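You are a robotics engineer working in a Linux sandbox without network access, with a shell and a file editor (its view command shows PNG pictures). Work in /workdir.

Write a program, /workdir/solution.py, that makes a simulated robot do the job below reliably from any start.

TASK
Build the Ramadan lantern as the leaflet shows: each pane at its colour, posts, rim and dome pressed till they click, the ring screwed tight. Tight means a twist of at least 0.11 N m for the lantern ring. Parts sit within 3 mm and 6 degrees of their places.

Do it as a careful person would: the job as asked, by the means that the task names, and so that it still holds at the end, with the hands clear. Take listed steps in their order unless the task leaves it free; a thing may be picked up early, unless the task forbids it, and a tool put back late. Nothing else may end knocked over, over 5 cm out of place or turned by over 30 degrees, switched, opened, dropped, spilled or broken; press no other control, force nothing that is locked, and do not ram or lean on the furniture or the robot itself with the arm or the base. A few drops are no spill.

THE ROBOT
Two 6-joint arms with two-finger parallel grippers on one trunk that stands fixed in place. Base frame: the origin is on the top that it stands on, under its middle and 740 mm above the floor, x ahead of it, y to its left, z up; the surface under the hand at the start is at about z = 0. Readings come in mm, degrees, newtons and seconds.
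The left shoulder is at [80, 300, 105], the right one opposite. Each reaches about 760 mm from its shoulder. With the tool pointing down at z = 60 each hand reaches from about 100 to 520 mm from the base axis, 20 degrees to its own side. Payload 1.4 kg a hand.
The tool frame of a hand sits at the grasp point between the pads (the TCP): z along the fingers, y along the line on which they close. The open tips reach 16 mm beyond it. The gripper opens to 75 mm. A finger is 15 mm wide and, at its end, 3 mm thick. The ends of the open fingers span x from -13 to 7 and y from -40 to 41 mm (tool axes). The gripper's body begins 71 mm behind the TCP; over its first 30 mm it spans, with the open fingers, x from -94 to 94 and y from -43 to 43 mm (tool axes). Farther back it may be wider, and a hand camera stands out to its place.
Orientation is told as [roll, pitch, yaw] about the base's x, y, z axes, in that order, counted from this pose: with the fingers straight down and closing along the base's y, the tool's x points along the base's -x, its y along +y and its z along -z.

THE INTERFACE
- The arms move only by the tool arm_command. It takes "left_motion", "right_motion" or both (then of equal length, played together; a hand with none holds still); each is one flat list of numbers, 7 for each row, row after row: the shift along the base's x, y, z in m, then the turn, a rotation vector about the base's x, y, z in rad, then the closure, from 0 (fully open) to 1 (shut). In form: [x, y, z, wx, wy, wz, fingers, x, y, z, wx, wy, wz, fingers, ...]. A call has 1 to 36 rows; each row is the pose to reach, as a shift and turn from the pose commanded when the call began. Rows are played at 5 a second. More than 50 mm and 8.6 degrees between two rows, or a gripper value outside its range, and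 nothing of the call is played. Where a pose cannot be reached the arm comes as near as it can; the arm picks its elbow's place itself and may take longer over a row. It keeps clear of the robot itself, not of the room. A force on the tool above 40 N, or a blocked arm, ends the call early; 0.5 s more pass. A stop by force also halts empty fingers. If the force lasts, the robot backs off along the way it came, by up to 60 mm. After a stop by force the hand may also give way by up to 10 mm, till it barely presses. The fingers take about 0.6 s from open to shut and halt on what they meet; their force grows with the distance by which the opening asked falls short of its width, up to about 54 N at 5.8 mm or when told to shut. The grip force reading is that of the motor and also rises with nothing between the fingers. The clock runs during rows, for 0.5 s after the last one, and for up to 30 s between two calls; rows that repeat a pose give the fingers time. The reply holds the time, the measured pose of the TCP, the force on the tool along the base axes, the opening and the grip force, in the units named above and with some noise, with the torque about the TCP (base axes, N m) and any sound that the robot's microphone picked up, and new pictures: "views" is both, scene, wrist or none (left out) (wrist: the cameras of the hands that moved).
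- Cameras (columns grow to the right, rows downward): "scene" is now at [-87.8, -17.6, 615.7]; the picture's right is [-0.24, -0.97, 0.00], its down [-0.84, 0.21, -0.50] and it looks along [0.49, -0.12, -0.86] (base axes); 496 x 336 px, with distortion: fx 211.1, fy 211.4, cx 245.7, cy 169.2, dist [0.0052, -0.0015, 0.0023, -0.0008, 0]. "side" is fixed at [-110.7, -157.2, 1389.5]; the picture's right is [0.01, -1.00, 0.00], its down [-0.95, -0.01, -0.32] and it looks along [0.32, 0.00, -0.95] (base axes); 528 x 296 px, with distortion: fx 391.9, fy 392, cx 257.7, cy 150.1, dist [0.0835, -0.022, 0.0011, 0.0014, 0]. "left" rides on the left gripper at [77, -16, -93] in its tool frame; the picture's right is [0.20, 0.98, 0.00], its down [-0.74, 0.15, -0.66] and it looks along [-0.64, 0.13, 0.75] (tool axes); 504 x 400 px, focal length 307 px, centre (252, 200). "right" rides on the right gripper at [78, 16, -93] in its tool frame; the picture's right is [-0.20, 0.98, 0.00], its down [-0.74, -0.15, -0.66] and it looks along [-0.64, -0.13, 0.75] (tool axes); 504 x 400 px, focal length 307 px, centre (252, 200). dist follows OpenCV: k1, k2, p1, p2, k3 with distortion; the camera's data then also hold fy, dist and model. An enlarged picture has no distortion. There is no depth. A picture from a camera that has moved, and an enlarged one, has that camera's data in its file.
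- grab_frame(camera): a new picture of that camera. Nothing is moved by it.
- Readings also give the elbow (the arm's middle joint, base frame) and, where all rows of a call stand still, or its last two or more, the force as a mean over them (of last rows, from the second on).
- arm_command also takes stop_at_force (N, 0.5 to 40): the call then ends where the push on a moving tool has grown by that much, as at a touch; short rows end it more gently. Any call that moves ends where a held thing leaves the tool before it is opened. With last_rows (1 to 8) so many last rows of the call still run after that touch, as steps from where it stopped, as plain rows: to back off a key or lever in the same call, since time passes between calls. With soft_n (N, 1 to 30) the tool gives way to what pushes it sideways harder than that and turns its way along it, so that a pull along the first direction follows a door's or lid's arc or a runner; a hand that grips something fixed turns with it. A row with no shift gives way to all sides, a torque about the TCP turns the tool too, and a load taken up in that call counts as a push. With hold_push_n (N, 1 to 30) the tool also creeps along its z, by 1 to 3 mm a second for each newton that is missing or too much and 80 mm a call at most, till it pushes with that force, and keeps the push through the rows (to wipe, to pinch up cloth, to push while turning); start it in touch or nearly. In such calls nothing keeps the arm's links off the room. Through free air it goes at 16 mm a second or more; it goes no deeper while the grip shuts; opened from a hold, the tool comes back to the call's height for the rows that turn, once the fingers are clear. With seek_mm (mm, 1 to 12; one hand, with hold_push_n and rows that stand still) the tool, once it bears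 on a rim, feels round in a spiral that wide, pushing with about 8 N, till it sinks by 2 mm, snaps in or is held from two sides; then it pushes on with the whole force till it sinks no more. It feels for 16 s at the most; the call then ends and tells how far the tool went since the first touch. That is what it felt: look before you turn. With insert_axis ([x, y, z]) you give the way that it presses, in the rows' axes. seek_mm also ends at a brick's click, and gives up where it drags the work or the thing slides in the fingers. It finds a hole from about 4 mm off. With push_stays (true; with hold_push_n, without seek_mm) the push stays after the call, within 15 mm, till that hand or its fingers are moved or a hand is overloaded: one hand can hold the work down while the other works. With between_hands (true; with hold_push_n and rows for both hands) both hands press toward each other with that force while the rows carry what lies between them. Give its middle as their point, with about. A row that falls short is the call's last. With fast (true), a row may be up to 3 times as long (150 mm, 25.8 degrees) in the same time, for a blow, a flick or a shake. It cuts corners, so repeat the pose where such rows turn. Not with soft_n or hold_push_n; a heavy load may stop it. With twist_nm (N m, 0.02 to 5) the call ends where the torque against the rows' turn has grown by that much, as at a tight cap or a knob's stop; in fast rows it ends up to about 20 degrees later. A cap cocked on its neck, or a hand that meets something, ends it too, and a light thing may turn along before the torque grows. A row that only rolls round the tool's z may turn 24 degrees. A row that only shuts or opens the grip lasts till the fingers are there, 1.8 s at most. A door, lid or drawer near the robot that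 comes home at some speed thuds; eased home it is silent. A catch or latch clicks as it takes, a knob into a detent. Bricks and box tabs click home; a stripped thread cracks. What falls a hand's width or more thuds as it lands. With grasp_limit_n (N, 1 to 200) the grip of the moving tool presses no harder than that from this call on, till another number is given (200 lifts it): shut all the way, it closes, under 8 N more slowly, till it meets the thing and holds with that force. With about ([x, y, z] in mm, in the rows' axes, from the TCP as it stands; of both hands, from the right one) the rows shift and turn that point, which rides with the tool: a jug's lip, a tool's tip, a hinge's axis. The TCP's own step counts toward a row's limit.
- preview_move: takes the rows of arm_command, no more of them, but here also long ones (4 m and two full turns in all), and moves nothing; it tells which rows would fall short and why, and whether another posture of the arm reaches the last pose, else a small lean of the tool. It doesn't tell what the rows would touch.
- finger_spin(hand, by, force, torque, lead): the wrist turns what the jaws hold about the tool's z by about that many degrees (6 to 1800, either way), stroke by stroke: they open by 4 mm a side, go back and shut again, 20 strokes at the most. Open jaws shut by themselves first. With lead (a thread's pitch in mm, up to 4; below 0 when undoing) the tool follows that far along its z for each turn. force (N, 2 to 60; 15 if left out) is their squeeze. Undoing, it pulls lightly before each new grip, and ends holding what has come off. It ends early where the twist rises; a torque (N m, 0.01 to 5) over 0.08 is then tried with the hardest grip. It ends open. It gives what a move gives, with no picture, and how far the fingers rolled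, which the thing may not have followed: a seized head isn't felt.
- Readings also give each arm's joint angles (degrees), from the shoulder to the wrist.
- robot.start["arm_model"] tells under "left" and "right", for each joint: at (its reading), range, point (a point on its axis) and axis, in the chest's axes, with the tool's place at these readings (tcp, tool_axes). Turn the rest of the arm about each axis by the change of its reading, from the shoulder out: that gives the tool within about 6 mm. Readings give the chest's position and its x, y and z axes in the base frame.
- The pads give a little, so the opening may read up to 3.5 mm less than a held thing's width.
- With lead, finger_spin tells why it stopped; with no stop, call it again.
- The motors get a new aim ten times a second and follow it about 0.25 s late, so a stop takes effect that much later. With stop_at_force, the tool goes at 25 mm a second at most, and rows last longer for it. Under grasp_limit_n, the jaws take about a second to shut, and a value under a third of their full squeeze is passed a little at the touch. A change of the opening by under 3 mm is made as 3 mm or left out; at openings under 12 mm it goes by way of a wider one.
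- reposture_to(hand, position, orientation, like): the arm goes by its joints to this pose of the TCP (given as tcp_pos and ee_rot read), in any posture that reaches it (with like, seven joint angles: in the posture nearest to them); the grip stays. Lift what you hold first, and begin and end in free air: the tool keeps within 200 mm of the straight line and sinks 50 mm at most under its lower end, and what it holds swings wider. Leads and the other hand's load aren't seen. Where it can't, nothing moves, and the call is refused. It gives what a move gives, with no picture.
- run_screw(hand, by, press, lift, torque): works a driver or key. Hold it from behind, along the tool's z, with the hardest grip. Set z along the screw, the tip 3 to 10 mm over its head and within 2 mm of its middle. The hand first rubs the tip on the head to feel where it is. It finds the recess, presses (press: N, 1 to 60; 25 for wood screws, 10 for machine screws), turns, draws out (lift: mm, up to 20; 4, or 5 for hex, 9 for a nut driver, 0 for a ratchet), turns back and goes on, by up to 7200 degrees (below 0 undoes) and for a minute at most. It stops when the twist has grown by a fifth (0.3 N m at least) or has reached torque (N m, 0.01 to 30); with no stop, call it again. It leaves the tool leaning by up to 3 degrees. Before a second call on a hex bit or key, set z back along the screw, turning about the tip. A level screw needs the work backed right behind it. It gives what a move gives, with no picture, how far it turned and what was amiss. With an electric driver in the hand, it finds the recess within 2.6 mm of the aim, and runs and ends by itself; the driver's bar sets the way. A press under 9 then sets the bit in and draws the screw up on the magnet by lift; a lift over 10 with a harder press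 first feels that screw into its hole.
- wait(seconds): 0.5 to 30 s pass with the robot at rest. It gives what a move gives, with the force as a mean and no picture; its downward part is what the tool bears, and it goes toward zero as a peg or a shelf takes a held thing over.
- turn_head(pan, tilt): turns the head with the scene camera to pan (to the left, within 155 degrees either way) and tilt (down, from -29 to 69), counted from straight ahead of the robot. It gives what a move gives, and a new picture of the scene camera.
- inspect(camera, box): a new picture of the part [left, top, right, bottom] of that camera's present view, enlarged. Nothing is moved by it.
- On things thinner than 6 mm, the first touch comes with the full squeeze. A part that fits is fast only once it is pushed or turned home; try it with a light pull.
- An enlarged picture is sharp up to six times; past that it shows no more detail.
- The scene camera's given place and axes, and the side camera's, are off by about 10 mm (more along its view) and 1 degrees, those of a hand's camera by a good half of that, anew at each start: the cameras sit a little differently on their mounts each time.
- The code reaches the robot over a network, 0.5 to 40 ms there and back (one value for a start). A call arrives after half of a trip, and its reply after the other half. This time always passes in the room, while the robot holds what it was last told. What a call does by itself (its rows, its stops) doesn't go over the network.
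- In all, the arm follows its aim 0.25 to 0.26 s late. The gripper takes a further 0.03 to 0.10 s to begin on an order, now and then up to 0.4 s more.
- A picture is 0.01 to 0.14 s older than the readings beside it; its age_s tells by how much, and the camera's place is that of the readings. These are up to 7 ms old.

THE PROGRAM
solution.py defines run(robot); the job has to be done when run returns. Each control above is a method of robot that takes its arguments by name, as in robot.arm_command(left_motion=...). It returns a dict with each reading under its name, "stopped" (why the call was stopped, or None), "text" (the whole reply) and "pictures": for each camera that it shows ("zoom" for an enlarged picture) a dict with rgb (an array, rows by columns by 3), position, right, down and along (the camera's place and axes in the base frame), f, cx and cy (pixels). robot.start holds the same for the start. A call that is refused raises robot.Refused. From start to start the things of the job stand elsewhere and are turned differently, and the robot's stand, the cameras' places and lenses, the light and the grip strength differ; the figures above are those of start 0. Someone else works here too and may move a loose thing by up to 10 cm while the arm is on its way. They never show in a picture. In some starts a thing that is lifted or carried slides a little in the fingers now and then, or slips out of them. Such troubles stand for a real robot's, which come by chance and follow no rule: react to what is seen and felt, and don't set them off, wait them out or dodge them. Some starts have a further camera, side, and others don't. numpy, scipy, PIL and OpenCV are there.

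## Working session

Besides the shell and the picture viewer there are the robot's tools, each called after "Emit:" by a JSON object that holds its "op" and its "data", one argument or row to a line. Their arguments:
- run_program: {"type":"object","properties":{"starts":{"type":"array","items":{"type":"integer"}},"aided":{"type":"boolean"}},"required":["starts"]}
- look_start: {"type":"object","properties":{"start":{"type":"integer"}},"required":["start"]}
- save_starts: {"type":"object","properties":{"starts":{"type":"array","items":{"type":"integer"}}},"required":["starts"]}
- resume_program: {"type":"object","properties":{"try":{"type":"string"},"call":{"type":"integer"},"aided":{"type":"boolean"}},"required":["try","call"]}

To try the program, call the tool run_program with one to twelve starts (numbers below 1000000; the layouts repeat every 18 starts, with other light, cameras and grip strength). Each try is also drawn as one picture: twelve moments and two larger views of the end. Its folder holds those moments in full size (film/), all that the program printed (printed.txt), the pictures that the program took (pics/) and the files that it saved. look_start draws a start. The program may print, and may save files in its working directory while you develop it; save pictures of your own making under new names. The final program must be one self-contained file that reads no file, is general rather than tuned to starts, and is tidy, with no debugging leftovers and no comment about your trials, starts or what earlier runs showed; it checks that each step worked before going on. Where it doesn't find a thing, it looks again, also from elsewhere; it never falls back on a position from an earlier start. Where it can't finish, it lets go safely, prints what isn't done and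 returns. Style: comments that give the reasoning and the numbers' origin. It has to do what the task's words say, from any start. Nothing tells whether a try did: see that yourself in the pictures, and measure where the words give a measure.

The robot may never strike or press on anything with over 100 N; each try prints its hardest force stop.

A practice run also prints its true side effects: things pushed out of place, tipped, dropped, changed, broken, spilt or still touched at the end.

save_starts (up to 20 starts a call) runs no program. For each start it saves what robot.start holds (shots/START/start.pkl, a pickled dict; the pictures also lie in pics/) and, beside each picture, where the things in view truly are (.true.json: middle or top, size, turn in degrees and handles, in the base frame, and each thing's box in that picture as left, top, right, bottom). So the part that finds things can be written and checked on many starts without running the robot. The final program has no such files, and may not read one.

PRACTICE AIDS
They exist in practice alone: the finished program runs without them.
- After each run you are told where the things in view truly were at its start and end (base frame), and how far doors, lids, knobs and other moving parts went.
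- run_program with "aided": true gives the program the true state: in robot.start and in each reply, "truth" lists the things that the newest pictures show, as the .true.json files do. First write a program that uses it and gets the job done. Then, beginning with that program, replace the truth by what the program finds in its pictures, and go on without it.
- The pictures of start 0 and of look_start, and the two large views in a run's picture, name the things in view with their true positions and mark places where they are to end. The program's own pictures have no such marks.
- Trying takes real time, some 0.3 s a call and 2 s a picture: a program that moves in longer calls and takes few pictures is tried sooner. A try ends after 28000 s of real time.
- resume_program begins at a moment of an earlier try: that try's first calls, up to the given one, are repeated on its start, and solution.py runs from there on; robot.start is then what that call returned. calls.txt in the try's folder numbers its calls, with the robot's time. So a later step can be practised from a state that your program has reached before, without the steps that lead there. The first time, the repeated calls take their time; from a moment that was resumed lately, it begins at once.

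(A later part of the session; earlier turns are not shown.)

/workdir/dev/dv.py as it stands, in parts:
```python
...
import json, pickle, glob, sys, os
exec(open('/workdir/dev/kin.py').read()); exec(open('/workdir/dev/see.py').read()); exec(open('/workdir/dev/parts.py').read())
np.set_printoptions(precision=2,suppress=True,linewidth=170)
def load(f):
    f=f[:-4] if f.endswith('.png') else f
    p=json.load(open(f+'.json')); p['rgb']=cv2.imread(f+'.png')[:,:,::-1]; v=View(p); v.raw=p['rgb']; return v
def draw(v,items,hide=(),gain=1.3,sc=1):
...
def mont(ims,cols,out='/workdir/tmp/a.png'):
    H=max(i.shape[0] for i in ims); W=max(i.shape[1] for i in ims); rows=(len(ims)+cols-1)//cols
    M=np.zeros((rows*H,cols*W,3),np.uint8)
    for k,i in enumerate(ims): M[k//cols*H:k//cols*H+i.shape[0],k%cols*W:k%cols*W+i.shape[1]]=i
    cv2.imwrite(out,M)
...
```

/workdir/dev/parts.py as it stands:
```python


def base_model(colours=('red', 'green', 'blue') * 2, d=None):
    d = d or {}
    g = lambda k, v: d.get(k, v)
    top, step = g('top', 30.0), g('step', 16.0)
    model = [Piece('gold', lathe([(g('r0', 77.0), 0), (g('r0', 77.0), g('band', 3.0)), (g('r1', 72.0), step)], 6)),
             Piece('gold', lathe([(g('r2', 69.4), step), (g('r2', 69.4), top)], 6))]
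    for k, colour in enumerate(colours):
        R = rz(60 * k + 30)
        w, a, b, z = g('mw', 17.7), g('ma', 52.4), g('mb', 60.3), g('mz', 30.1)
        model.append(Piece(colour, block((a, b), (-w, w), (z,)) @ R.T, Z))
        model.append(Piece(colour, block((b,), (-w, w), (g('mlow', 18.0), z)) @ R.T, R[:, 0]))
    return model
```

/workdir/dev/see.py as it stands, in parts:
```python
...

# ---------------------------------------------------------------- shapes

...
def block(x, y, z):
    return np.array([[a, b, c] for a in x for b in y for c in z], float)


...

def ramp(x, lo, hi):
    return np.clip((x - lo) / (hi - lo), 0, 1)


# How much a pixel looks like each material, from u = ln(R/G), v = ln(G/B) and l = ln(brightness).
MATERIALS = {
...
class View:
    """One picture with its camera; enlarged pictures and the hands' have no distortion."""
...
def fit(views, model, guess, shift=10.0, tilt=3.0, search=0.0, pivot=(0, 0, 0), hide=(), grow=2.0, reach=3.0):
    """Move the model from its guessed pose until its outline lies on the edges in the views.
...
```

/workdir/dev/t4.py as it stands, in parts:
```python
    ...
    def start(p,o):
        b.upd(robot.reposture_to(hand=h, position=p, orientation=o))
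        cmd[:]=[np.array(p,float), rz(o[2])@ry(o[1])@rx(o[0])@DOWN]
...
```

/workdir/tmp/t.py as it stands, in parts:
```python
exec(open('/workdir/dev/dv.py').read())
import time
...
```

```bash
cd /workdir && cat > dev/geo.py <<'E'
import math

import cv2
import numpy as np
from scipy.optimize import least_squares
from scipy.spatial.transform import Rotation as Rot

# ---------------------------------------------------------------- poses (mm, degrees, 4 x 4 matrices)

X, Y, Z = np.eye(3)


def shifted(x=0.0, y=0.0, z=0.0):
    T = np.zeros(np.broadcast(x, y, z).shape + (4, 4)) + np.eye(4)
    T[..., 0, 3], T[..., 1, 3], T[..., 2, 3] = x, y, z
    return T


def about(i, j, degrees):
    a = np.radians(degrees)
    T = np.zeros(np.shape(a) + (4, 4)) + np.eye(4)
    T[..., i, i] = T[..., j, j] = np.cos(a)
    T[..., j, i] = np.sin(a)
    T[..., i, j] = -T[..., j, i]
    return T


def rx(a):
    return about(1, 2, a)


def ry(a):
    return about(2, 0, a)


def rz(a):
    return about(0, 1, a)


def pose(R=None, p=(0, 0, 0)):
    T = shifted(*p)
    if R is not None:
        T[:3, :3] = R[:3, :3]
    return T


def inv(T):
    return pose(T[:3, :3].T, -T[:3, :3].T @ T[:3, 3])


def apply(T, P):
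    return np.asarray(P, float) @ T[:3, :3].T + T[:3, 3]


def turn(w):
    return Rot.from_rotvec(w).as_matrix()


def turn_between(A, B):
    """Rotation vector (rad, base axes) that takes the axes of A to those of B."""
    return Rot.from_matrix(B[:3, :3] @ A[:3, :3].T).as_rotvec()


def small(x):
    """The pose of a shift (mm) and a rotation vector (degrees)."""
    return pose(turn(np.radians(x[3:6])), x[:3])


def sixes(T):
    return np.r_[T[:3, 3], Rot.from_matrix(T[:3, :3]).as_rotvec(degrees=True)]


def norm(v):
    return float(np.linalg.norm(v))


def unit(v):
    return np.asarray(v, float) / max(norm(v), 1e-12)


def wrap(a, period=360.0):
    return (a + period / 2) % period - period / 2


def heading(v):
    return math.degrees(math.atan2(v[1], v[0]))


def angle(a, b):
    return math.degrees(math.acos(np.clip(unit(a) @ unit(b), -1, 1)))


def ramp(x, lo, hi):
    return np.clip((x - lo) / (hi - lo), 0, 1)


# ---------------------------------------------------------------- the arms' kinematics
# Lengths and ranges are those of robot.start["arm_model"]. The angles are counted so that both arms
# share one chain: turn, shoulder, elbow, wrist pitch, wrist lean (0 in mid range) and roll.

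SIDE = {'left': 1.0, 'right': -1.0}
LIMITS = np.array([[-148, 148], [-88, 118], [20, 175], [-88, 88], [-88, 88], [-118, 118.0]])
DOWN = ry(180.0)
WRIST = np.array([-44.0, 0.0, -166.3])
UPPER, FORE, FORE_RISE, DROP = 264.0, 245.0, 60.0, 74.0


def links(hand, q):
    """The frames of the six links; the last one is the tool's. q may be a stack of postures."""
    q = np.asarray(q, float)
    a = shifted(60, 300 * SIDE[hand], 105) @ rz(q[..., 0])
    b = a @ shifted(20) @ ry(q[..., 1])
    c = b @ shifted(z=UPPER) @ ry(q[..., 2])
    d = c @ shifted(-FORE_RISE, 0, FORE) @ ry(q[..., 3])
    e = d @ shifted(z=DROP) @ DOWN @ rx(q[..., 4])
    return a, b, c, d, e, e @ rz(q[..., 5]) @ DOWN @ shifted(*-WRIST)


def fk(hand, q):
    return links(hand, q)[5]


def ik(hand, T):
    """Joint angles for a tool pose or a stack of them; out of reach the elbow comes out beyond its range."""
    w = T[..., :3, 3] + T[..., :3, :3] @ WRIST - [60, 300 * SIDE[hand], 105]
    q1 = np.degrees(np.arctan2(w[..., 1], w[..., 0]))
    M = rz(-q1) @ T @ DOWN
    pitch = np.arctan2(M[..., 0, 2], M[..., 2, 2])
    r = np.hypot(w[..., 0], w[..., 1]) - 20 + DROP * np.sin(pitch)
    h = w[..., 2] + DROP * np.cos(pitch)
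    fore = math.hypot(FORE, FORE_RISE)
    bend = np.arccos(np.clip((r * r + h * h - UPPER ** 2 - fore ** 2) / (2 * UPPER * fore), -1, 1))
    q2 = np.arctan2(r, h) - np.arctan2(fore * np.sin(bend), UPPER + fore * np.cos(bend))
    q3 = bend + math.atan2(FORE_RISE, FORE)
    rest = [q2, q3, math.pi + pitch - q2 - q3, np.arcsin(np.clip(-M[..., 1, 2], -1, 1)),
            np.arctan2(M[..., 1, 0], M[..., 1, 1])]
    return np.stack([q1] + [np.degrees(a) for a in rest], -1)


def margin(q):
    return np.minimum(q - LIMITS[:, 0], LIMITS[:, 1] - q).min(-1)


def jacobian(hand, q):
    """Shift of the TCP (mm) and turn of the tool (rad) for one radian of each joint."""
    frames = links(hand, q)
    tcp = frames[5][:3, 3]
    axes = [frames[0][:3, 2]] + [f[:3, 1] for f in frames[1:4]] + [frames[4][:3, 0], frames[4][:3, 2]]
    points = [f[:3, 3] for f in frames[:5]] + [frames[4][:3, 3]]
    return np.array([np.r_[np.cross(a, tcp - p), a] for a, p in zip(axes, points)]).T


E
python3 - <<'E'
import re
s=open('/workdir/dev/see.py').read()
i=s.index('# ---------------------------------------------------------------- shapes')
s=s[i:]
s=s.replace('''def ramp(x, lo, hi):
    return np.clip((x - lo) / (hi - lo), 0, 1)


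''','')
open('/workdir/dev/see.py','w').write(s)
p=open('/workdir/dev/parts.py').read().replace('R = rz(60 * k + 30)','R = rz(60 * k + 30)[:3, :3]')
open('/workdir/dev/parts.py','w').write(p)
d=open('/workdir/dev/dv.py').read().replace('kin.py','geo.py')
open('/workdir/dev/dv.py','w').write(d)
E
cat > dev/x1.py <<'E'

import pickle, time
np.set_printoptions(precision=2,suppress=True,linewidth=190)
CAMP = {'left': np.array([77, -16, -93.0]), 'right': np.array([78, 16, -93.0])}
def readT(r,h):
    a=r[h+'_ee_rot']; return shifted(*r[h+'_tcp_pos'])@rz(a[2])@ry(a[1])@rx(a[0])@DOWN
class XArm:
    def __init__(s,robot,h,log):
        s.r=robot; s.h=h; s.aim=readT(robot.start,h); s.T=s.aim.copy(); s.q=ik(h,s.T); s.g=0.0; s.log=log
    def play(s,Q,tag='',**kw):
        Ts=fk(s.h,np.array(Q)); r=None
        for k in range(0,len(Ts),20):
            rows=[]
            for T in Ts[k:k+20]: rows+=list((T[:3,3]-s.aim[:3,3])/1000)+list(turn_between(s.aim,T))+[s.g]
            r=s.r.arm_command(**{s.h+'_motion':[float(x) for x in rows]},**(kw if k+20>=len(Ts) else {}))
            s.T=readT(r,s.h); s.q=ik(s.h,s.T); s.aim=Ts[k:k+20][-1] if not r['stopped'] else s.T
            if r['stopped']: print('STOP',r['stopped']); break
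        s.last=r
        s.log.append(dict(h=s.h,tag=tag,cmd=ik(s.h,s.aim),q=s.q,r={k:v for k,v in r.items() if k!='truth'},truth=r.get('truth')))
        return r
    def go(s,q,tag='',**kw):
        q0=ik(s.h,s.aim); n=1
        while True:
            Q=q0+(q-q0)*np.linspace(0,1,n+1)[:,None]; T=fk(s.h,Q)
            if all(norm(T[i+1,:3,3]-T[i,:3,3])<40 and norm(turn_between(T[i],T[i+1]))<0.13 for i in range(n)): break
            n+=1
        return s.play(Q[1:],tag,**kw)
def zoom(robot,cam,c,P,half):
    d=np.array(P)-c['position']; z=d@c['along']
    u=c['cx']+c['f']*(d@c['right'])/z; v=c['cy']+c['f']*(d@c['down'])/z
    H,W=c['rgb'].shape[:2]
    w=min(max(half*c['f']/z,W/12),W/2); hh=w*H/W
    u=np.clip(u,w,W-w); v=np.clip(v,hh,H-hh)
    return robot.inspect(camera=cam,box=[int(u-w),int(v-hh),int(u+w),int(v+hh)])['pictures']['zoom']
E
cat > dev/t7.py <<'E'

def run(robot):
    log=[]; rng=np.random.default_rng(0)
    B=[t for t in robot.start['truth'] if 'base' in t['name']][0]; c=np.array(B['centre'],float)
    for h in ('right','left'):
        a=XArm(robot,h,log); q0=a.q.copy()
        a.go(ik(h,shifted(280,280*SIDE[h],220)@ry(-25)@DOWN)); home=ik(h,a.aim)
        for g in (0.3,0.6,0.85,1.0,0.0):
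            a.g=g; a.play([home]*3,'fing',views='wrist')
        Q=[]
        while len(Q)<16:
            R=rz(rng.uniform(-150,150))@ry(-rng.uniform(-15,50))@rx(rng.uniform(-20,20))@DOWN
            d=R[:3,:3]@(ry(-rng.uniform(22,28))[:3,:3]@Z)
            T=pose(R,c-d*rng.uniform(230,380)-R[:3,:3]@CAMP[h]); q=ik(h,T)
            if margin(q)<5 or T[2,3]<140 or T[0,3]>390 or apply(T,WRIST)[0]>440 or apply(T,WRIST)[0]<130 or apply(T,CAMP[h])[2]<150 or apply(T,CAMP[h])[0]>450: continue
            Q.append(q)
        Q.sort(key=lambda q:q[5])
        for i,q in enumerate(Q):
            a.go(q-1.5); a.go(q,'plus',views='wrist')
            a.go(q+1.5); a.go(q,'minus',**(dict(views='wrist') if i%4==0 else {}))
        t=time.time()
        try:
            z=robot.inspect(camera=h,box=[150,0,350,160]); print('zoom ok',time.time()-t,z['pictures']['zoom']['position'],apply(a.T,CAMP[h]),list(z))
        except robot.Refused as e: print('refused',e)
        a.go(home); a.go(ik(h,shifted(200,330*SIDE[h],200)@ry(-25)@DOWN))
    pickle.dump((B,log),open('log.pkl','wb'))
E
cat dev/geo.py dev/x1.py dev/t7.py > solution.py; python3 - <<'E'
exec(open('/workdir/dev/geo.py').read())
q=np.array([10,20,80,60,15,30.]);T=fk('left',q);print(ik('left',T))
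J=jacobian('left',q)
for i in range(6):
    d=np.eye(6)[i]*0.01; T2=fk('left',q+d); print(np.round(np.r_[T2[:3,3]-T[:3,3],turn_between(T,T2)]/np.radians(.01)-J[:,i],2))
E
```

```text
[10. 20. 80. 60. 15. 30.]
[-0.03 -0.01  0.    0.    0.   -0.  ]
[-0.03 -0.01 -0.    0.    0.    0.  ]
[-0.03 -0.    0.02 -0.    0.    0.  ]
[-0.   -0.    0.02  0.   -0.   -0.  ]
[-0.   -0.    0.01  0.    0.    0.  ]
[ 0.  0.  0. -0. -0.  0.]
```

Emit:
{"op": "run_program", "data": {
  "starts": [0,5,11],
  "aided": true
}}

```text
start 0: the program ran to its end; ended at 142 s after 146 calls; force stops 0; side effects: none; picture: runs/012_start0/film.png
truly, at the start (base frame, mm): lantern base middle [305.0, -109.0, 19.0], turned -88.0 degrees; lantern candle middle [269.0, 176.0, 29.0], turned -149.0 degrees; red pane middle [491.0, 302.0, 56.0], turned -7.0 degrees; green pane middle [481.0, 223.0, 56.0], turned -7.0 degrees; blue pane middle [472.0, 143.0, 56.0], turned -7.0 degrees; red pane middle [486.0, 262.0, 56.0], turned -7.0 degrees; green pane middle [477.0, 183.0, 56.0], turned -7.0 degrees; blue pane middle [467.0, 104.0, 56.0], turned -7.0 degrees; lantern crown middle [304.0, -291.0, 6.0], turned 144.0 degrees; lantern post middle [453.0, 40.0, 54.0], turned -90.0 degrees; lantern post middle [453.0, 0.0, 54.0], turned -90.0 degrees; lantern post middle [453.0, -40.0, 54.0], turned -90.0 degrees; lantern post middle [453.0, -80.0, 54.0], turned -90.0 degrees; lantern post middle [453.0, -120.0, 54.0], turned -90.0 degrees; lantern post middle [453.0, -160.0, 54.0], turned -90.0 degrees; lantern rim middle [195.0, 69.0, 8.0], turned 10.0 degrees
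truly, at the end (base frame, mm): lantern base middle [305.0, -109.0, 19.0], turned -88.0 degrees; lantern candle middle [269.0, 176.0, 29.0], turned -149.0 degrees; red pane middle [491.0, 302.0, 56.0], turned -7.0 degrees; green pane middle [481.0, 223.0, 56.0], turned -7.0 degrees; blue pane middle [472.0, 143.0, 56.0], turned -7.0 degrees; red pane middle [486.0, 262.0, 56.0], turned -7.0 degrees; green pane middle [477.0, 183.0, 56.0], turned -7.0 degrees; blue pane middle [467.0, 104.0, 56.0], turned -7.0 degrees; lantern crown middle [304.0, -291.0, 6.0], turned 144.0 degrees; lantern post middle [453.0, 40.0, 54.0], turned -90.0 degrees; lantern post middle [453.0, 0.0, 54.0], turned -90.0 degrees; lantern post middle [453.0, -40.0, 54.0], turned -90.0 degrees; lantern post middle [453.0, -80.0, 54.0], turned -90.0 degrees; lantern post middle [453.0, -120.0, 54.0], turned -90.0 degrees; lantern post middle [453.0, -160.0, 54.0], turned -90.0 degrees; lantern rim middle [195.0, 69.0, 8.0], turned 10.0 degrees
zoom ok 0.6950743198394775 [ 337.8 -353.3  204.4] [ 338.01 -354.38  204.28] ['stopped', 'text', '2.50 times; it has an f, cx and cy of its own', 'truth', 'pictures']
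STOP stopped in row 5 (left hand): the arm was blocked (forearm on something outside); the commanded pose is now the measured one
zoom ok 0.6565930843353271 [238.8 -93.3 244.8] [238.64 -92.86 244.62] ['stopped', 'text', '2.50 times; it has an f, cx and cy of its own', 'truth', 'pictures']

start 5: the program ran to its end; ended at 147 s after 146 calls; force stops 0; side effects: none; picture: runs/012_start5/film.png
truly, at the start (base frame, mm): lantern base middle [271.0, -156.0, 19.0], turned -176.0 degrees; lantern candle middle [120.0, -113.0, 29.0], turned 83.0 degrees; red pane middle [454.0, 340.0, 56.0], turned 1.0 degrees; green pane middle [455.0, 260.0, 56.0], turned 1.0 degrees; blue pane middle [457.0, 180.0, 56.0], turned 1.0 degrees; red pane middle [454.0, 300.0, 56.0], turned 1.0 degrees; green pane middle [456.0, 220.0, 56.0], turned 1.0 degrees; blue pane middle [457.0, 140.0, 56.0], turned 1.0 degrees; lantern crown middle [268.0, -445.0, 6.0], turned -149.0 degrees; lantern post middle [453.0, 40.0, 54.0], turned -90.0 degrees; lantern post middle [453.0, 0.0, 54.0], turned -90.0 degrees; lantern post middle [453.0, -40.0, 54.0], turned -90.0 degrees; lantern post middle [453.0, -80.0, 54.0], turned -90.0 degrees; lantern post middle [453.0, -120.0, 54.0], turned -90.0 degrees; lantern post middle [453.0, -160.0, 54.0], turned -90.0 degrees; lantern rim middle [329.0, 20.0, 8.0], turned -88.0 degrees
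truly, at the end (base frame, mm): lantern base middle [271.0, -156.0, 19.0], turned -176.0 degrees; lantern candle middle [120.0, -113.0, 29.0], turned 83.0 degrees; red pane middle [454.0, 340.0, 56.0], turned 1.0 degrees; green pane middle [455.0, 260.0, 56.0], turned 1.0 degrees; blue pane middle [457.0, 180.0, 56.0], turned 1.0 degrees; red pane middle [454.0, 300.0, 56.0], turned 1.0 degrees; green pane middle [456.0, 220.0, 56.0], turned 1.0 degrees; blue pane middle [457.0, 140.0, 56.0], turned 1.0 degrees; lantern crown middle [268.0, -445.0, 6.0], turned -149.0 degrees; lantern post middle [453.0, 40.0, 54.0], turned -90.0 degrees; lantern post middle [453.0, 0.0, 54.0], turned -90.0 degrees; lantern post middle [453.0, -40.0, 54.0], turned -90.0 degrees; lantern post middle [453.0, -80.0, 54.0], turned -90.0 degrees; lantern post middle [453.0, -120.0, 54.0], turned -90.0 degrees; lantern post middle [453.0, -160.0, 54.0], turned -90.0 degrees; lantern rim middle [329.0, 20.0, 8.0], turned -88.0 degrees
zoom ok 0.669619083404541 [ 302.1 -314.5  207. ] [ 301.41 -315.5   206.79] ['stopped', 'text', '2.50 times; it has an f, cx and cy of its own', 'truth', 'pictures']
STOP stopped in row 5 (left hand): the arm was blocked (forearm on something outside); the commanded pose is now the measured one
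STOP stopped in row 1 (left hand): the arm was blocked (forearm on something outside); the commanded pose is now the measured one
STOP stopped in row 2 (left hand): the arm was blocked; the commanded pose is now the measured one
STOP stopped in row 2 (left hand): the arm was blocked (forearm on something outside); the commanded pose is now the measured one
zoom ok 0.6229851245880127 [ 180.4 -173.6  240.6] [ 180.46 -172.49  240.32] ['stopped', 'text', '2.50 times; it has an f, cx and cy of its own', 'truth', 'pictures']

start 11: the program ran to its end; ended at 142 s after 146 calls; force stops 0; side effects: none; picture: runs/012_start11/film.png
truly, at the start (base frame, mm): lantern base middle [290.0, -122.0, 19.0], turned -9.0 degrees; lantern candle middle [357.0, 276.0, 29.0], turned -131.0 degrees; red pane middle [449.0, 298.0, 56.0], turned 2.0 degrees; green pane middle [451.0, 218.0, 56.0], turned 2.0 degrees; blue pane middle [453.0, 138.0, 56.0], turned 2.0 degrees; red pane middle [450.0, 258.0, 56.0], turned 2.0 degrees; green pane middle [452.0, 178.0, 56.0], turned 2.0 degrees; blue pane middle [455.0, 98.0, 56.0], turned 2.0 degrees; lantern crown middle [332.0, -314.0, 6.0], turned 132.0 degrees; lantern post middle [453.0, 40.0, 54.0], turned -90.0 degrees; lantern post middle [453.0, 0.0, 54.0], turned -90.0 degrees; lantern post middle [453.0, -40.0, 54.0], turned -90.0 degrees; lantern post middle [453.0, -80.0, 54.0], turned -90.0 degrees; lantern post middle [453.0, -120.0, 54.0], turned -90.0 degrees; lantern post middle [453.0, -160.0, 54.0], turned -90.0 degrees; lantern rim middle [266.0, 87.0, 8.0], turned -120.0 degrees
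truly, at the end (base frame, mm): lantern base middle [290.0, -122.0, 19.0], turned -9.0 degrees; lantern candle middle [357.0, 276.0, 29.0], turned -131.0 degrees; red pane middle [449.0, 298.0, 56.0], turned 2.0 degrees; green pane middle [451.0, 218.0, 56.0], turned 2.0 degrees; blue pane middle [453.0, 138.0, 56.0], turned 2.0 degrees; red pane middle [450.0, 258.0, 56.0], turned 2.0 degrees; green pane middle [452.0, 178.0, 56.0], turned 2.0 degrees; blue pane middle [455.0, 98.0, 56.0], turned 2.0 degrees; lantern crown middle [332.0, -314.0, 6.0], turned 132.0 degrees; lantern post middle [453.0, 40.0, 54.0], turned -90.0 degrees; lantern post middle [453.0, 0.0, 54.0], turned -90.0 degrees; lantern post middle [453.0, -40.0, 54.0], turned -90.0 degrees; lantern post middle [453.0, -80.0, 54.0], turned -90.0 degrees; lantern post middle [453.0, -120.0, 54.0], turned -90.0 degrees; lantern post middle [453.0, -160.0, 54.0], turned -90.0 degrees; lantern rim middle [266.0, 87.0, 8.0], turned -120.0 degrees
zoom ok 0.687891960144043 [ 319.1 -280.9  206.3] [ 319.86 -281.83  206.14] ['stopped', 'text', '2.50 times; it has an f, cx and cy of its own', 'truth', 'pictures']
zoom ok 0.6715245246887207 [ 221.9 -108.5  243.1] [ 222.42 -108.16  242.84] ['stopped', 'text', '2.50 times; it has an f, cx and cy of its own', 'truth', 'pictures']
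```

```bash
cd /workdir && cat > tmp/an1.py <<'E'
exec(open('dev/dv.py').read())
for st in (0,5,11):
    B,log=pickle.load(open(f'runs/012_start{st}/log.pkl','rb'))
    for i,e in enumerate(log):
        if e['r']['stopped']:
            L=links(e['h'],e['q']); print(st,i,e['q'],[f[:3,3].round() for f in L[2:]])
    for h in ('right','left'):
        P=[e for e in log if e['h']==h and e['tag']=='plus']; M=[e for e in log if e['h']==h and e['tag']=='minus']
        ok=[k for k in range(16) if not P[k]['r']['stopped'] and not M[k]['r']['stopped'] and abs(P[k]['cmd']-M[k]['cmd']).max()<0.01]
        ep=np.array([P[k]['cmd']-P[k]['q'] for k in ok]); em=np.array([M[k]['cmd']-M[k]['q'] for k in ok])
        print(st,h,'sag',((ep+em)/2).mean(0),((ep+em)/2).std(0),'rub',((ep-em)/2).mean(0),((ep-em)/2).std(0))
        if st==0 and h=='right':
            for k,a,b in zip(ok,ep,em): print(P[k]['q'].round(),(a+b)/2,(a-b)/2)
E
python3 tmp/an1.py
```

```text
0 98 [-57.87 -23.43 118.97  42.06  -1.87 -17.76] [array([ 15., 372., 347.]), array([148., 161., 383.]), array([174., 118., 329.]), array([224.,  54., 177.])]
0 right sag [-0.05 -0.08 -0.07 -0.05  0.05  0.09] [0.24 0.28 0.23 0.18 0.09 0.21] rub [0.35 0.48 0.56 0.44 0.39 0.29] [0.12 0.19 0.21 0.14 0.11 0.14]
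[  49.  -14.  104.   76.   -7. -106.] [-0.28 -0.27 -0.21  0.05  0.1   0.18] [0.51 0.26 0.64 0.37 0.44 0.18]
[ 52. -21. 118.  65. -15. -95.] [-0.33 -0.42  0.09 -0.12  0.14  0.19] [0.37 0.17 0.74 0.54 0.21 0.24]
[ 31.  -4.  96.  80.   4. -84.] [-0.03 -0.71  0.38  0.35  0.02  0.12] [0.36 0.64 0.43 0.51 0.38 0.49]
[ 41. -27. 116.  70.  -1. -76.] [ 0.09 -0.19 -0.07 -0.02 -0.    0.08] [0.13 0.54 0.41 0.43 0.43 0.51]
[ 25.  -5. 102.  76.  10. -32.] [-0.24 -0.1   0.08 -0.3   0.2   0.16] [0.36 0.55 0.49 0.48 0.53 0.34]
[ 41. -42. 122.  68.  -5. -27.] [ 0.12  0.21 -0.13 -0.16  0.02  0.04] [0.31 0.5  0.41 0.54 0.2  0.24]
[ 52. -15. 110.  69. -17. -13.] [-0.09  0.09 -0.24  0.15  0.15  0.16] [0.23 0.49 0.66 0.38 0.4  0.33]
[ 31.  -1.  90.  82.   2. -11.] [ 0.04 -0.36  0.18 -0.11  0.07 -0.08] [0.54 0.7  0.39 0.64 0.29 0.13]
[ 22. -30. 120.  64.  11.  -7.] [ 0.12 -0.18 -0.31  0.13 -0.07 -0.03] [0.3  0.34 0.69 0.16 0.44 0.31]
[ 13. -20. 102.  83.  16.  -2.] [ 0.32 -0.11  0.2  -0.15  0.04 -0.25] [0.35 0.31 0.58 0.47 0.45 0.23]
[ 20. -22. 118.  63.  14.   5.] [-0.07  0.32 -0.28 -0.34 -0.03  0.14] [ 0.51  0.31  0.8   0.32  0.25 -0.01]
[ 12. -20. 104.  81.  17.   6.] [-0.02 -0.17  0.17 -0.14  0.13  0.19] [0.31 0.7  0.31 0.66 0.42 0.4 ]
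[ 50. -14. 102.  79. -14.   6.] [-0.64  0.01 -0.26 -0.12  0.11  0.58] [0.28 0.54 0.47 0.41 0.46 0.34]
[18. -6. 99. 77. 15. 57.] [-0.25  0.2  -0.36  0.18  0.11  0.36] [0.27 0.59 0.54 0.56 0.38 0.37]
[24.  3. 94. 76. 16. 76.] [ 0.25  0.36 -0.44  0.01 -0.15 -0.16] [0.56 0.85 0.28 0.48 0.32 0.05]
[  3. -10. 104.  77.  28. 110.] [ 0.16 -0.04  0.05 -0.16 -0.07 -0.31] [0.17 0.19 1.15 0.16 0.6  0.45]
0 left sag [ 0.15 -0.05  0.11 -0.07 -0.16 -0.11] [0.24 0.24 0.46 0.34 0.18 0.17] rub [0.32 0.6  0.42 0.51 0.39 0.37] [0.13 0.2  0.27 0.17 0.11 0.12]
5 102 [-59.02 -21.65 121.    38.48  -6.57 -22.7 ] [array([ 20., 366., 350.]), array([150., 151., 370.]), array([175., 108., 315.]), array([216.,  37., 164.])]
5 103 [-58.54 -21.6  123.21  37.05  -6.53 -22.1 ] [array([ 20., 366., 350.]), array([151., 151., 360.]), array([177., 109., 304.]), array([216.,  40., 152.])]
5 104 [-56.36 -21.48 129.31  36.56  -6.4  -20.1 ] [array([ 18., 364., 351.]), array([157., 154., 333.]), array([181., 118., 273.]), array([213.,  64., 113.])]
5 105 [-56.16 -21.63 130.38  34.37  -8.22 -19.94] [array([ 17., 364., 350.]), array([157., 156., 328.]), array([182., 119., 269.]), array([212.,  58., 111.])]
5 right sag [ 0.02 -0.01 -0.14 -0.01 -0.   -0.  ] [0.22 0.14 0.17 0.13 0.12 0.25] rub [0.28 0.36 0.61 0.39 0.43 0.24] [0.19 0.15 0.11 0.12 0.13 0.19]
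5 left sag [-0.24  0.04  0.07 -0.25  0.11  0.16] [0.21 0.17 0.35 0.34 0.11 0.17] rub [0.25 0.58 0.61 0.57 0.33 0.4 ] [0.09 0.11 0.15 0.15 0.09 0.08]
11 right sag [ 0.01 -0.03 -0.13  0.03  0.02  0.06] [0.18 0.16 0.18 0.15 0.12 0.2 ] rub [0.24 0.45 0.58 0.43 0.49 0.34] [0.16 0.12 0.12 0.15 0.09 0.14]
11 left sag [ 0.05 -0.16  0.05 -0.05 -0.06  0.02] [0.14 0.15 0.3  0.21 0.1  0.15] rub [0.3  0.66 0.45 0.37 0.45 0.4 ] [0.07 0.12 0.23 0.15 0.12 0.08]
```

```bash
cd /workdir && cat > tmp/an2.py <<'E'
exec(open('dev/dv.py').read())
import itertools
from numpy import array
def readT(r,h):
    a=r[h+'_ee_rot']; return shifted(*r[h+'_tcp_pos'])@rz(a[2])@ry(a[1])@rx(a[0])@DOWN
FING=[np.array([[x,s*y,z] for x,y,z in [(12,30,22),(-12,30,22),(12,48,22),(-12,48,22),(12,30,-50),(12,70,-50),(-80,30,-50),(-80,70,-50)]],float) for s in (1,-1)]+[block((-100,15),(-45,45),(-85,-45))]
out={}
for st in (0,5,11):
    B,log=pickle.load(open(f'runs/012_start{st}/log.pkl','rb'))
    G=shifted(*B['centre'][:2])@rz(B['yaw']); cols=None; ims=[]
    for h in ('right','left'):
        D=[]
        for e in log:
            if e['h']!=h or e['tag'] not in('plus','minus') or h not in e['r'].get('pictures',{}): continue
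            v=View(e['r']['pictures'][h]); v.raw=e['r']['pictures'][h]['rgb']; T=readT(e['r'],h); hide=[apply(T,f) for f in FING]
            if cols is None:
                sc={c:fit([v],base_model(c*2),G,15,5,40,hide=hide) for c in itertools.permutations(('red','green','blue'))}
                cols=max(sc,key=lambda c:sc[c].count); print(st,cols,[sc[c].count for c in sc])
            M=base_model(cols*2); f=fit([v],M,G,15,5,40,hide=hide); f=fit([v],M,f.T,15,5,0,hide=hide)
            D.append(dict(q=e['q'],T=T,cam=pose(v.R,v.o),fit=f.T,cov=f.cov,share=f.share,count=f.count,tag=e['tag'],pic=e['r']['pictures'][h]))
            if st==0: print(h,e['tag'],e['q'].round(),sixes(inv(G)@f.T),round(f.share,2),f.count,np.sqrt(np.diag(f.cov))*[1,1,1,57,57,57])
            if len(D)%4==0: ims.append(draw(v,[(M,f.T)],hide))
        out[st,h]=(G,cols,D)
    if st==5: mont(ims[:8],4)
pickle.dump(out,open('tmp/cal.pkl','wb'))
E
python3 tmp/an2.py
```

```text
0 ('blue', 'red', 'green') [75, 100, 87, 57, 151, 98]
right plus [  49.  -14.  104.   76.   -7. -106.] [ 2.4   3.88 -8.98 -1.04 -0.14  0.74] 0.92 148 [0.45 0.52 0.91 0.64 0.64 0.4 ]
right minus [  50.  -14.  105.   77.   -6. -106.] [ 3.97  5.49 -8.01 -0.77 -0.08  0.24] 0.93 143 [0.44 0.57 0.91 0.7  0.61 0.42]
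right plus [ 52. -21. 118.  65. -15. -95.] [ 3.16  6.48 -6.77 -0.82 -0.2   0.31] 0.91 170 [0.31 0.54 0.63 0.45 0.44 0.33]
right plus [ 31.  -4.  96.  80.   4. -84.] [ 2.84  2.68 -9.94  0.63 -0.98  0.94] 0.83 166 [0.26 0.26 0.69 0.67 0.63 0.29]
right plus [ 41. -27. 116.  70.  -1. -76.] [ 0.17  7.55 -8.84 -0.24 -0.01  0.59] 0.96 163 [0.27 0.67 0.83 0.57 0.53 0.36]
right plus [ 25.  -5. 102.  76.  10. -32.] [ -1.79   6.75 -10.14   0.4    0.07   0.86] 0.86 164 [0.28 0.41 0.69 0.54 0.61 0.31]
right minus [ 26.  -4. 103.  77.  11. -32.] [-0.52  9.54 -9.05  0.74  0.09  0.28] 0.82 139 [0.31 0.47 0.82 0.54 0.68 0.34]
right plus [ 41. -42. 122.  68.  -5. -27.] [-4.06 13.02 -6.41  0.41 -0.55  0.32] 0.91 143 [0.51 1.04 0.84 0.43 0.44 0.45]
right plus [ 52. -15. 110.  69. -17. -13.] [-6.   11.25 -4.95  0.21 -0.42  0.67] 0.93 155 [0.35 0.67 0.71 0.44 0.51 0.38]
right plus [ 31.  -1.  90.  82.   2. -11.] [-4.96  9.81 -8.67  0.33 -0.04  0.7 ] 0.83 146 [0.34 0.39 0.75 0.51 0.63 0.33]
right plus [ 22. -30. 120.  64.  11.  -7.] [-6.3  11.24 -6.31  0.09 -0.17  0.61] 0.9 156 [0.49 0.68 0.68 0.39 0.41 0.4 ]
right minus [ 23. -29. 122.  64.  12.  -6.] [-4.56 13.84 -5.33  0.36 -0.09 -0.06] 0.94 151 [0.55 0.7  0.71 0.41 0.45 0.42]
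right plus [ 13. -20. 102.  83.  16.  -2.] [-5.07 11.16 -8.65  0.28 -0.2   0.66] 0.95 154 [0.65 0.73 1.06 0.57 0.61 0.4 ]
right plus [ 20. -22. 118.  63.  14.   5.] [-7.65 10.85 -6.83  0.23  0.12  0.69] 0.91 159 [0.53 0.5  0.63 0.39 0.43 0.34]
right plus [ 12. -20. 104.  81.  17.   6.] [-6.12 10.99 -7.93  0.34 -0.19  0.68] 0.93 145 [0.72 0.68 1.   0.53 0.57 0.4 ]
right plus [ 50. -14. 102.  79. -14.   6.] [-8.23 10.76 -5.76  0.19  0.17  0.67] 0.96 145 [0.48 0.72 0.96 0.55 0.56 0.39]
right minus [ 51. -12. 103.  79. -13.   7.] [-7.37 11.71 -5.9   0.21  0.24  0.24] 0.96 141 [0.49 0.75 0.96 0.57 0.57 0.39]
right plus [18. -6. 99. 77. 15. 57.] [-13.44   6.1   -7.08   1.21   0.13   0.47] 0.81 127 [0.76 0.46 0.87 0.61 0.48 0.43]
right plus [24.  3. 94. 76. 16. 76.] [-15.83   1.34  -7.31   0.52   1.05   0.79] 0.77 136 [0.55 0.31 0.67 0.5  0.41 0.34]
right plus [  3. -10. 104.  77.  28. 110.] [-15.15   1.1   -5.48   0.7    0.34   0.63] 0.96 130 [1.19 0.49 0.97 0.55 0.48 0.52]
left plus [-25.   2.  98.  60. -39. -77.] [ 3.07 -4.12 12.23 -1.7  -1.38 -1.14] 0.87 116 [1.7  0.64 0.85 0.44 0.48 0.62]
left minus [-25.   4.  98.  61. -38. -76.] [ 4.88 -5.29 14.35 -1.34 -1.54 -1.08] 0.83 100 [1.91 0.76 0.93 0.52 0.48 0.74]
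left plus [-42.   8.  80.  72. -16. -62.] [ 1.43 -5.93  6.82 -2.05 -0.81 -1.16] 0.95 125 [1.31 0.54 1.15 0.64 0.55 0.55]
left plus [-40.  10.  74.  76. -19. -44.] [ 1.98 -3.74  8.08 -1.57 -0.98 -0.78] 0.95 143 [1.15 0.36 1.   0.49 0.51 0.47]
left plus [-65.  13.  80.  62.   9. -31.] [-1.41  0.16  1.68 -0.87 -0.16 -0.79] 0.86 142 [0.59 0.32 0.64 0.42 0.41 0.32]
left plus [-43.  19.  73.  69. -21. -18.] [-1.04  1.19  8.15 -1.1  -0.54 -0.4 ] 0.88 150 [0.76 0.38 0.69 0.44 0.38 0.36]
left minus [-42.  20.  74.  71. -20. -18.] [ 1.75 -1.05  9.3  -0.97 -0.92 -0.73] 0.91 153 [0.67 0.32 0.63 0.44 0.42 0.38]
left plus [-58. -24. 122.  42.   1. -16.] [-1.17 -1.11  1.53 -0.77  0.33 -0.79] 0.88 130 [1.2  0.66 0.73 0.41 0.42 0.53]
left plus [-53.  -8. 105.  51.  -6. -13.] [-1.83  0.18  2.47 -1.28 -0.22 -1.03] 0.93 155 [0.82 0.42 0.64 0.39 0.37 0.39]
left plus [-49.   5.  89.  62. -11. -12.] [-0.81  0.54  4.16 -1.18 -0.38 -0.8 ] 0.91 155 [0.77 0.35 0.69 0.43 0.41 0.38]
left plus [-53.  20.  75.  66.  -8.  14.] [-3.86  4.42  5.04 -1.4  -0.2  -0.43] 0.83 162 [0.47 0.32 0.56 0.37 0.41 0.31]
left minus [-52.  21.  76.  67.  -7.  15.] [-1.24  0.88  5.91 -1.48 -0.74 -1.18] 0.88 168 [0.45 0.28 0.53 0.37 0.47 0.3 ]
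left plus [-59. -13. 107.  52.   1.  18.] [-5.28  2.71  0.3  -1.08  0.59 -0.55] 0.86 132 [1.1  0.82 0.9  0.45 0.47 0.48]
left plus [-66.   8.  80.  70.  10.  22.] [-5.73  2.98  2.49 -1.46  0.47 -0.77] 0.87 139 [0.72 0.7  0.85 0.46 0.52 0.42]
left plus [-51.  16.  69.  78.  -9.  27.] [-4.31  2.46  3.27 -1.84  0.03 -0.73] 0.91 159 [0.58 0.48 0.86 0.54 0.58 0.39]
left plus [-60.  32.  56.  81.   2.  58.] [-8.59  5.59  3.87 -1.48  0.79 -0.49] 0.84 161 [0.25 0.45 0.61 0.41 0.49 0.28]
left minus [-59.  34.  56.  82.   3.  59.] [-5.82  1.65  5.5  -1.68  0.44 -0.96] 0.79 157 [0.24 0.38 0.54 0.37 0.44 0.27]
left plus [-75.  16.  71.  78.  17.  62.] [-11.21   5.76   0.65  -0.83   1.78  -0.14] 0.91 138 [0.44 1.1  0.98 0.49 0.56 0.48]
left plus [-69.  16.  78.  70.  13.  69.] [-10.66   5.69   1.27  -0.95   1.39  -0.26] 0.92 153 [0.32 0.77 0.75 0.45 0.48 0.37]
left plus [-48.  37.  55.  82. -16.  70.] [-8.23  4.84  5.29  0.46 -0.27 -0.61] 0.73 141 [0.39 0.23 0.62 0.54 0.88 0.29]
5 ('blue', 'red', 'green') [65, 101, 89, 57, 156, 85]
11 ('blue', 'red', 'green') [44, 75, 77, 34, 150, 78]
```

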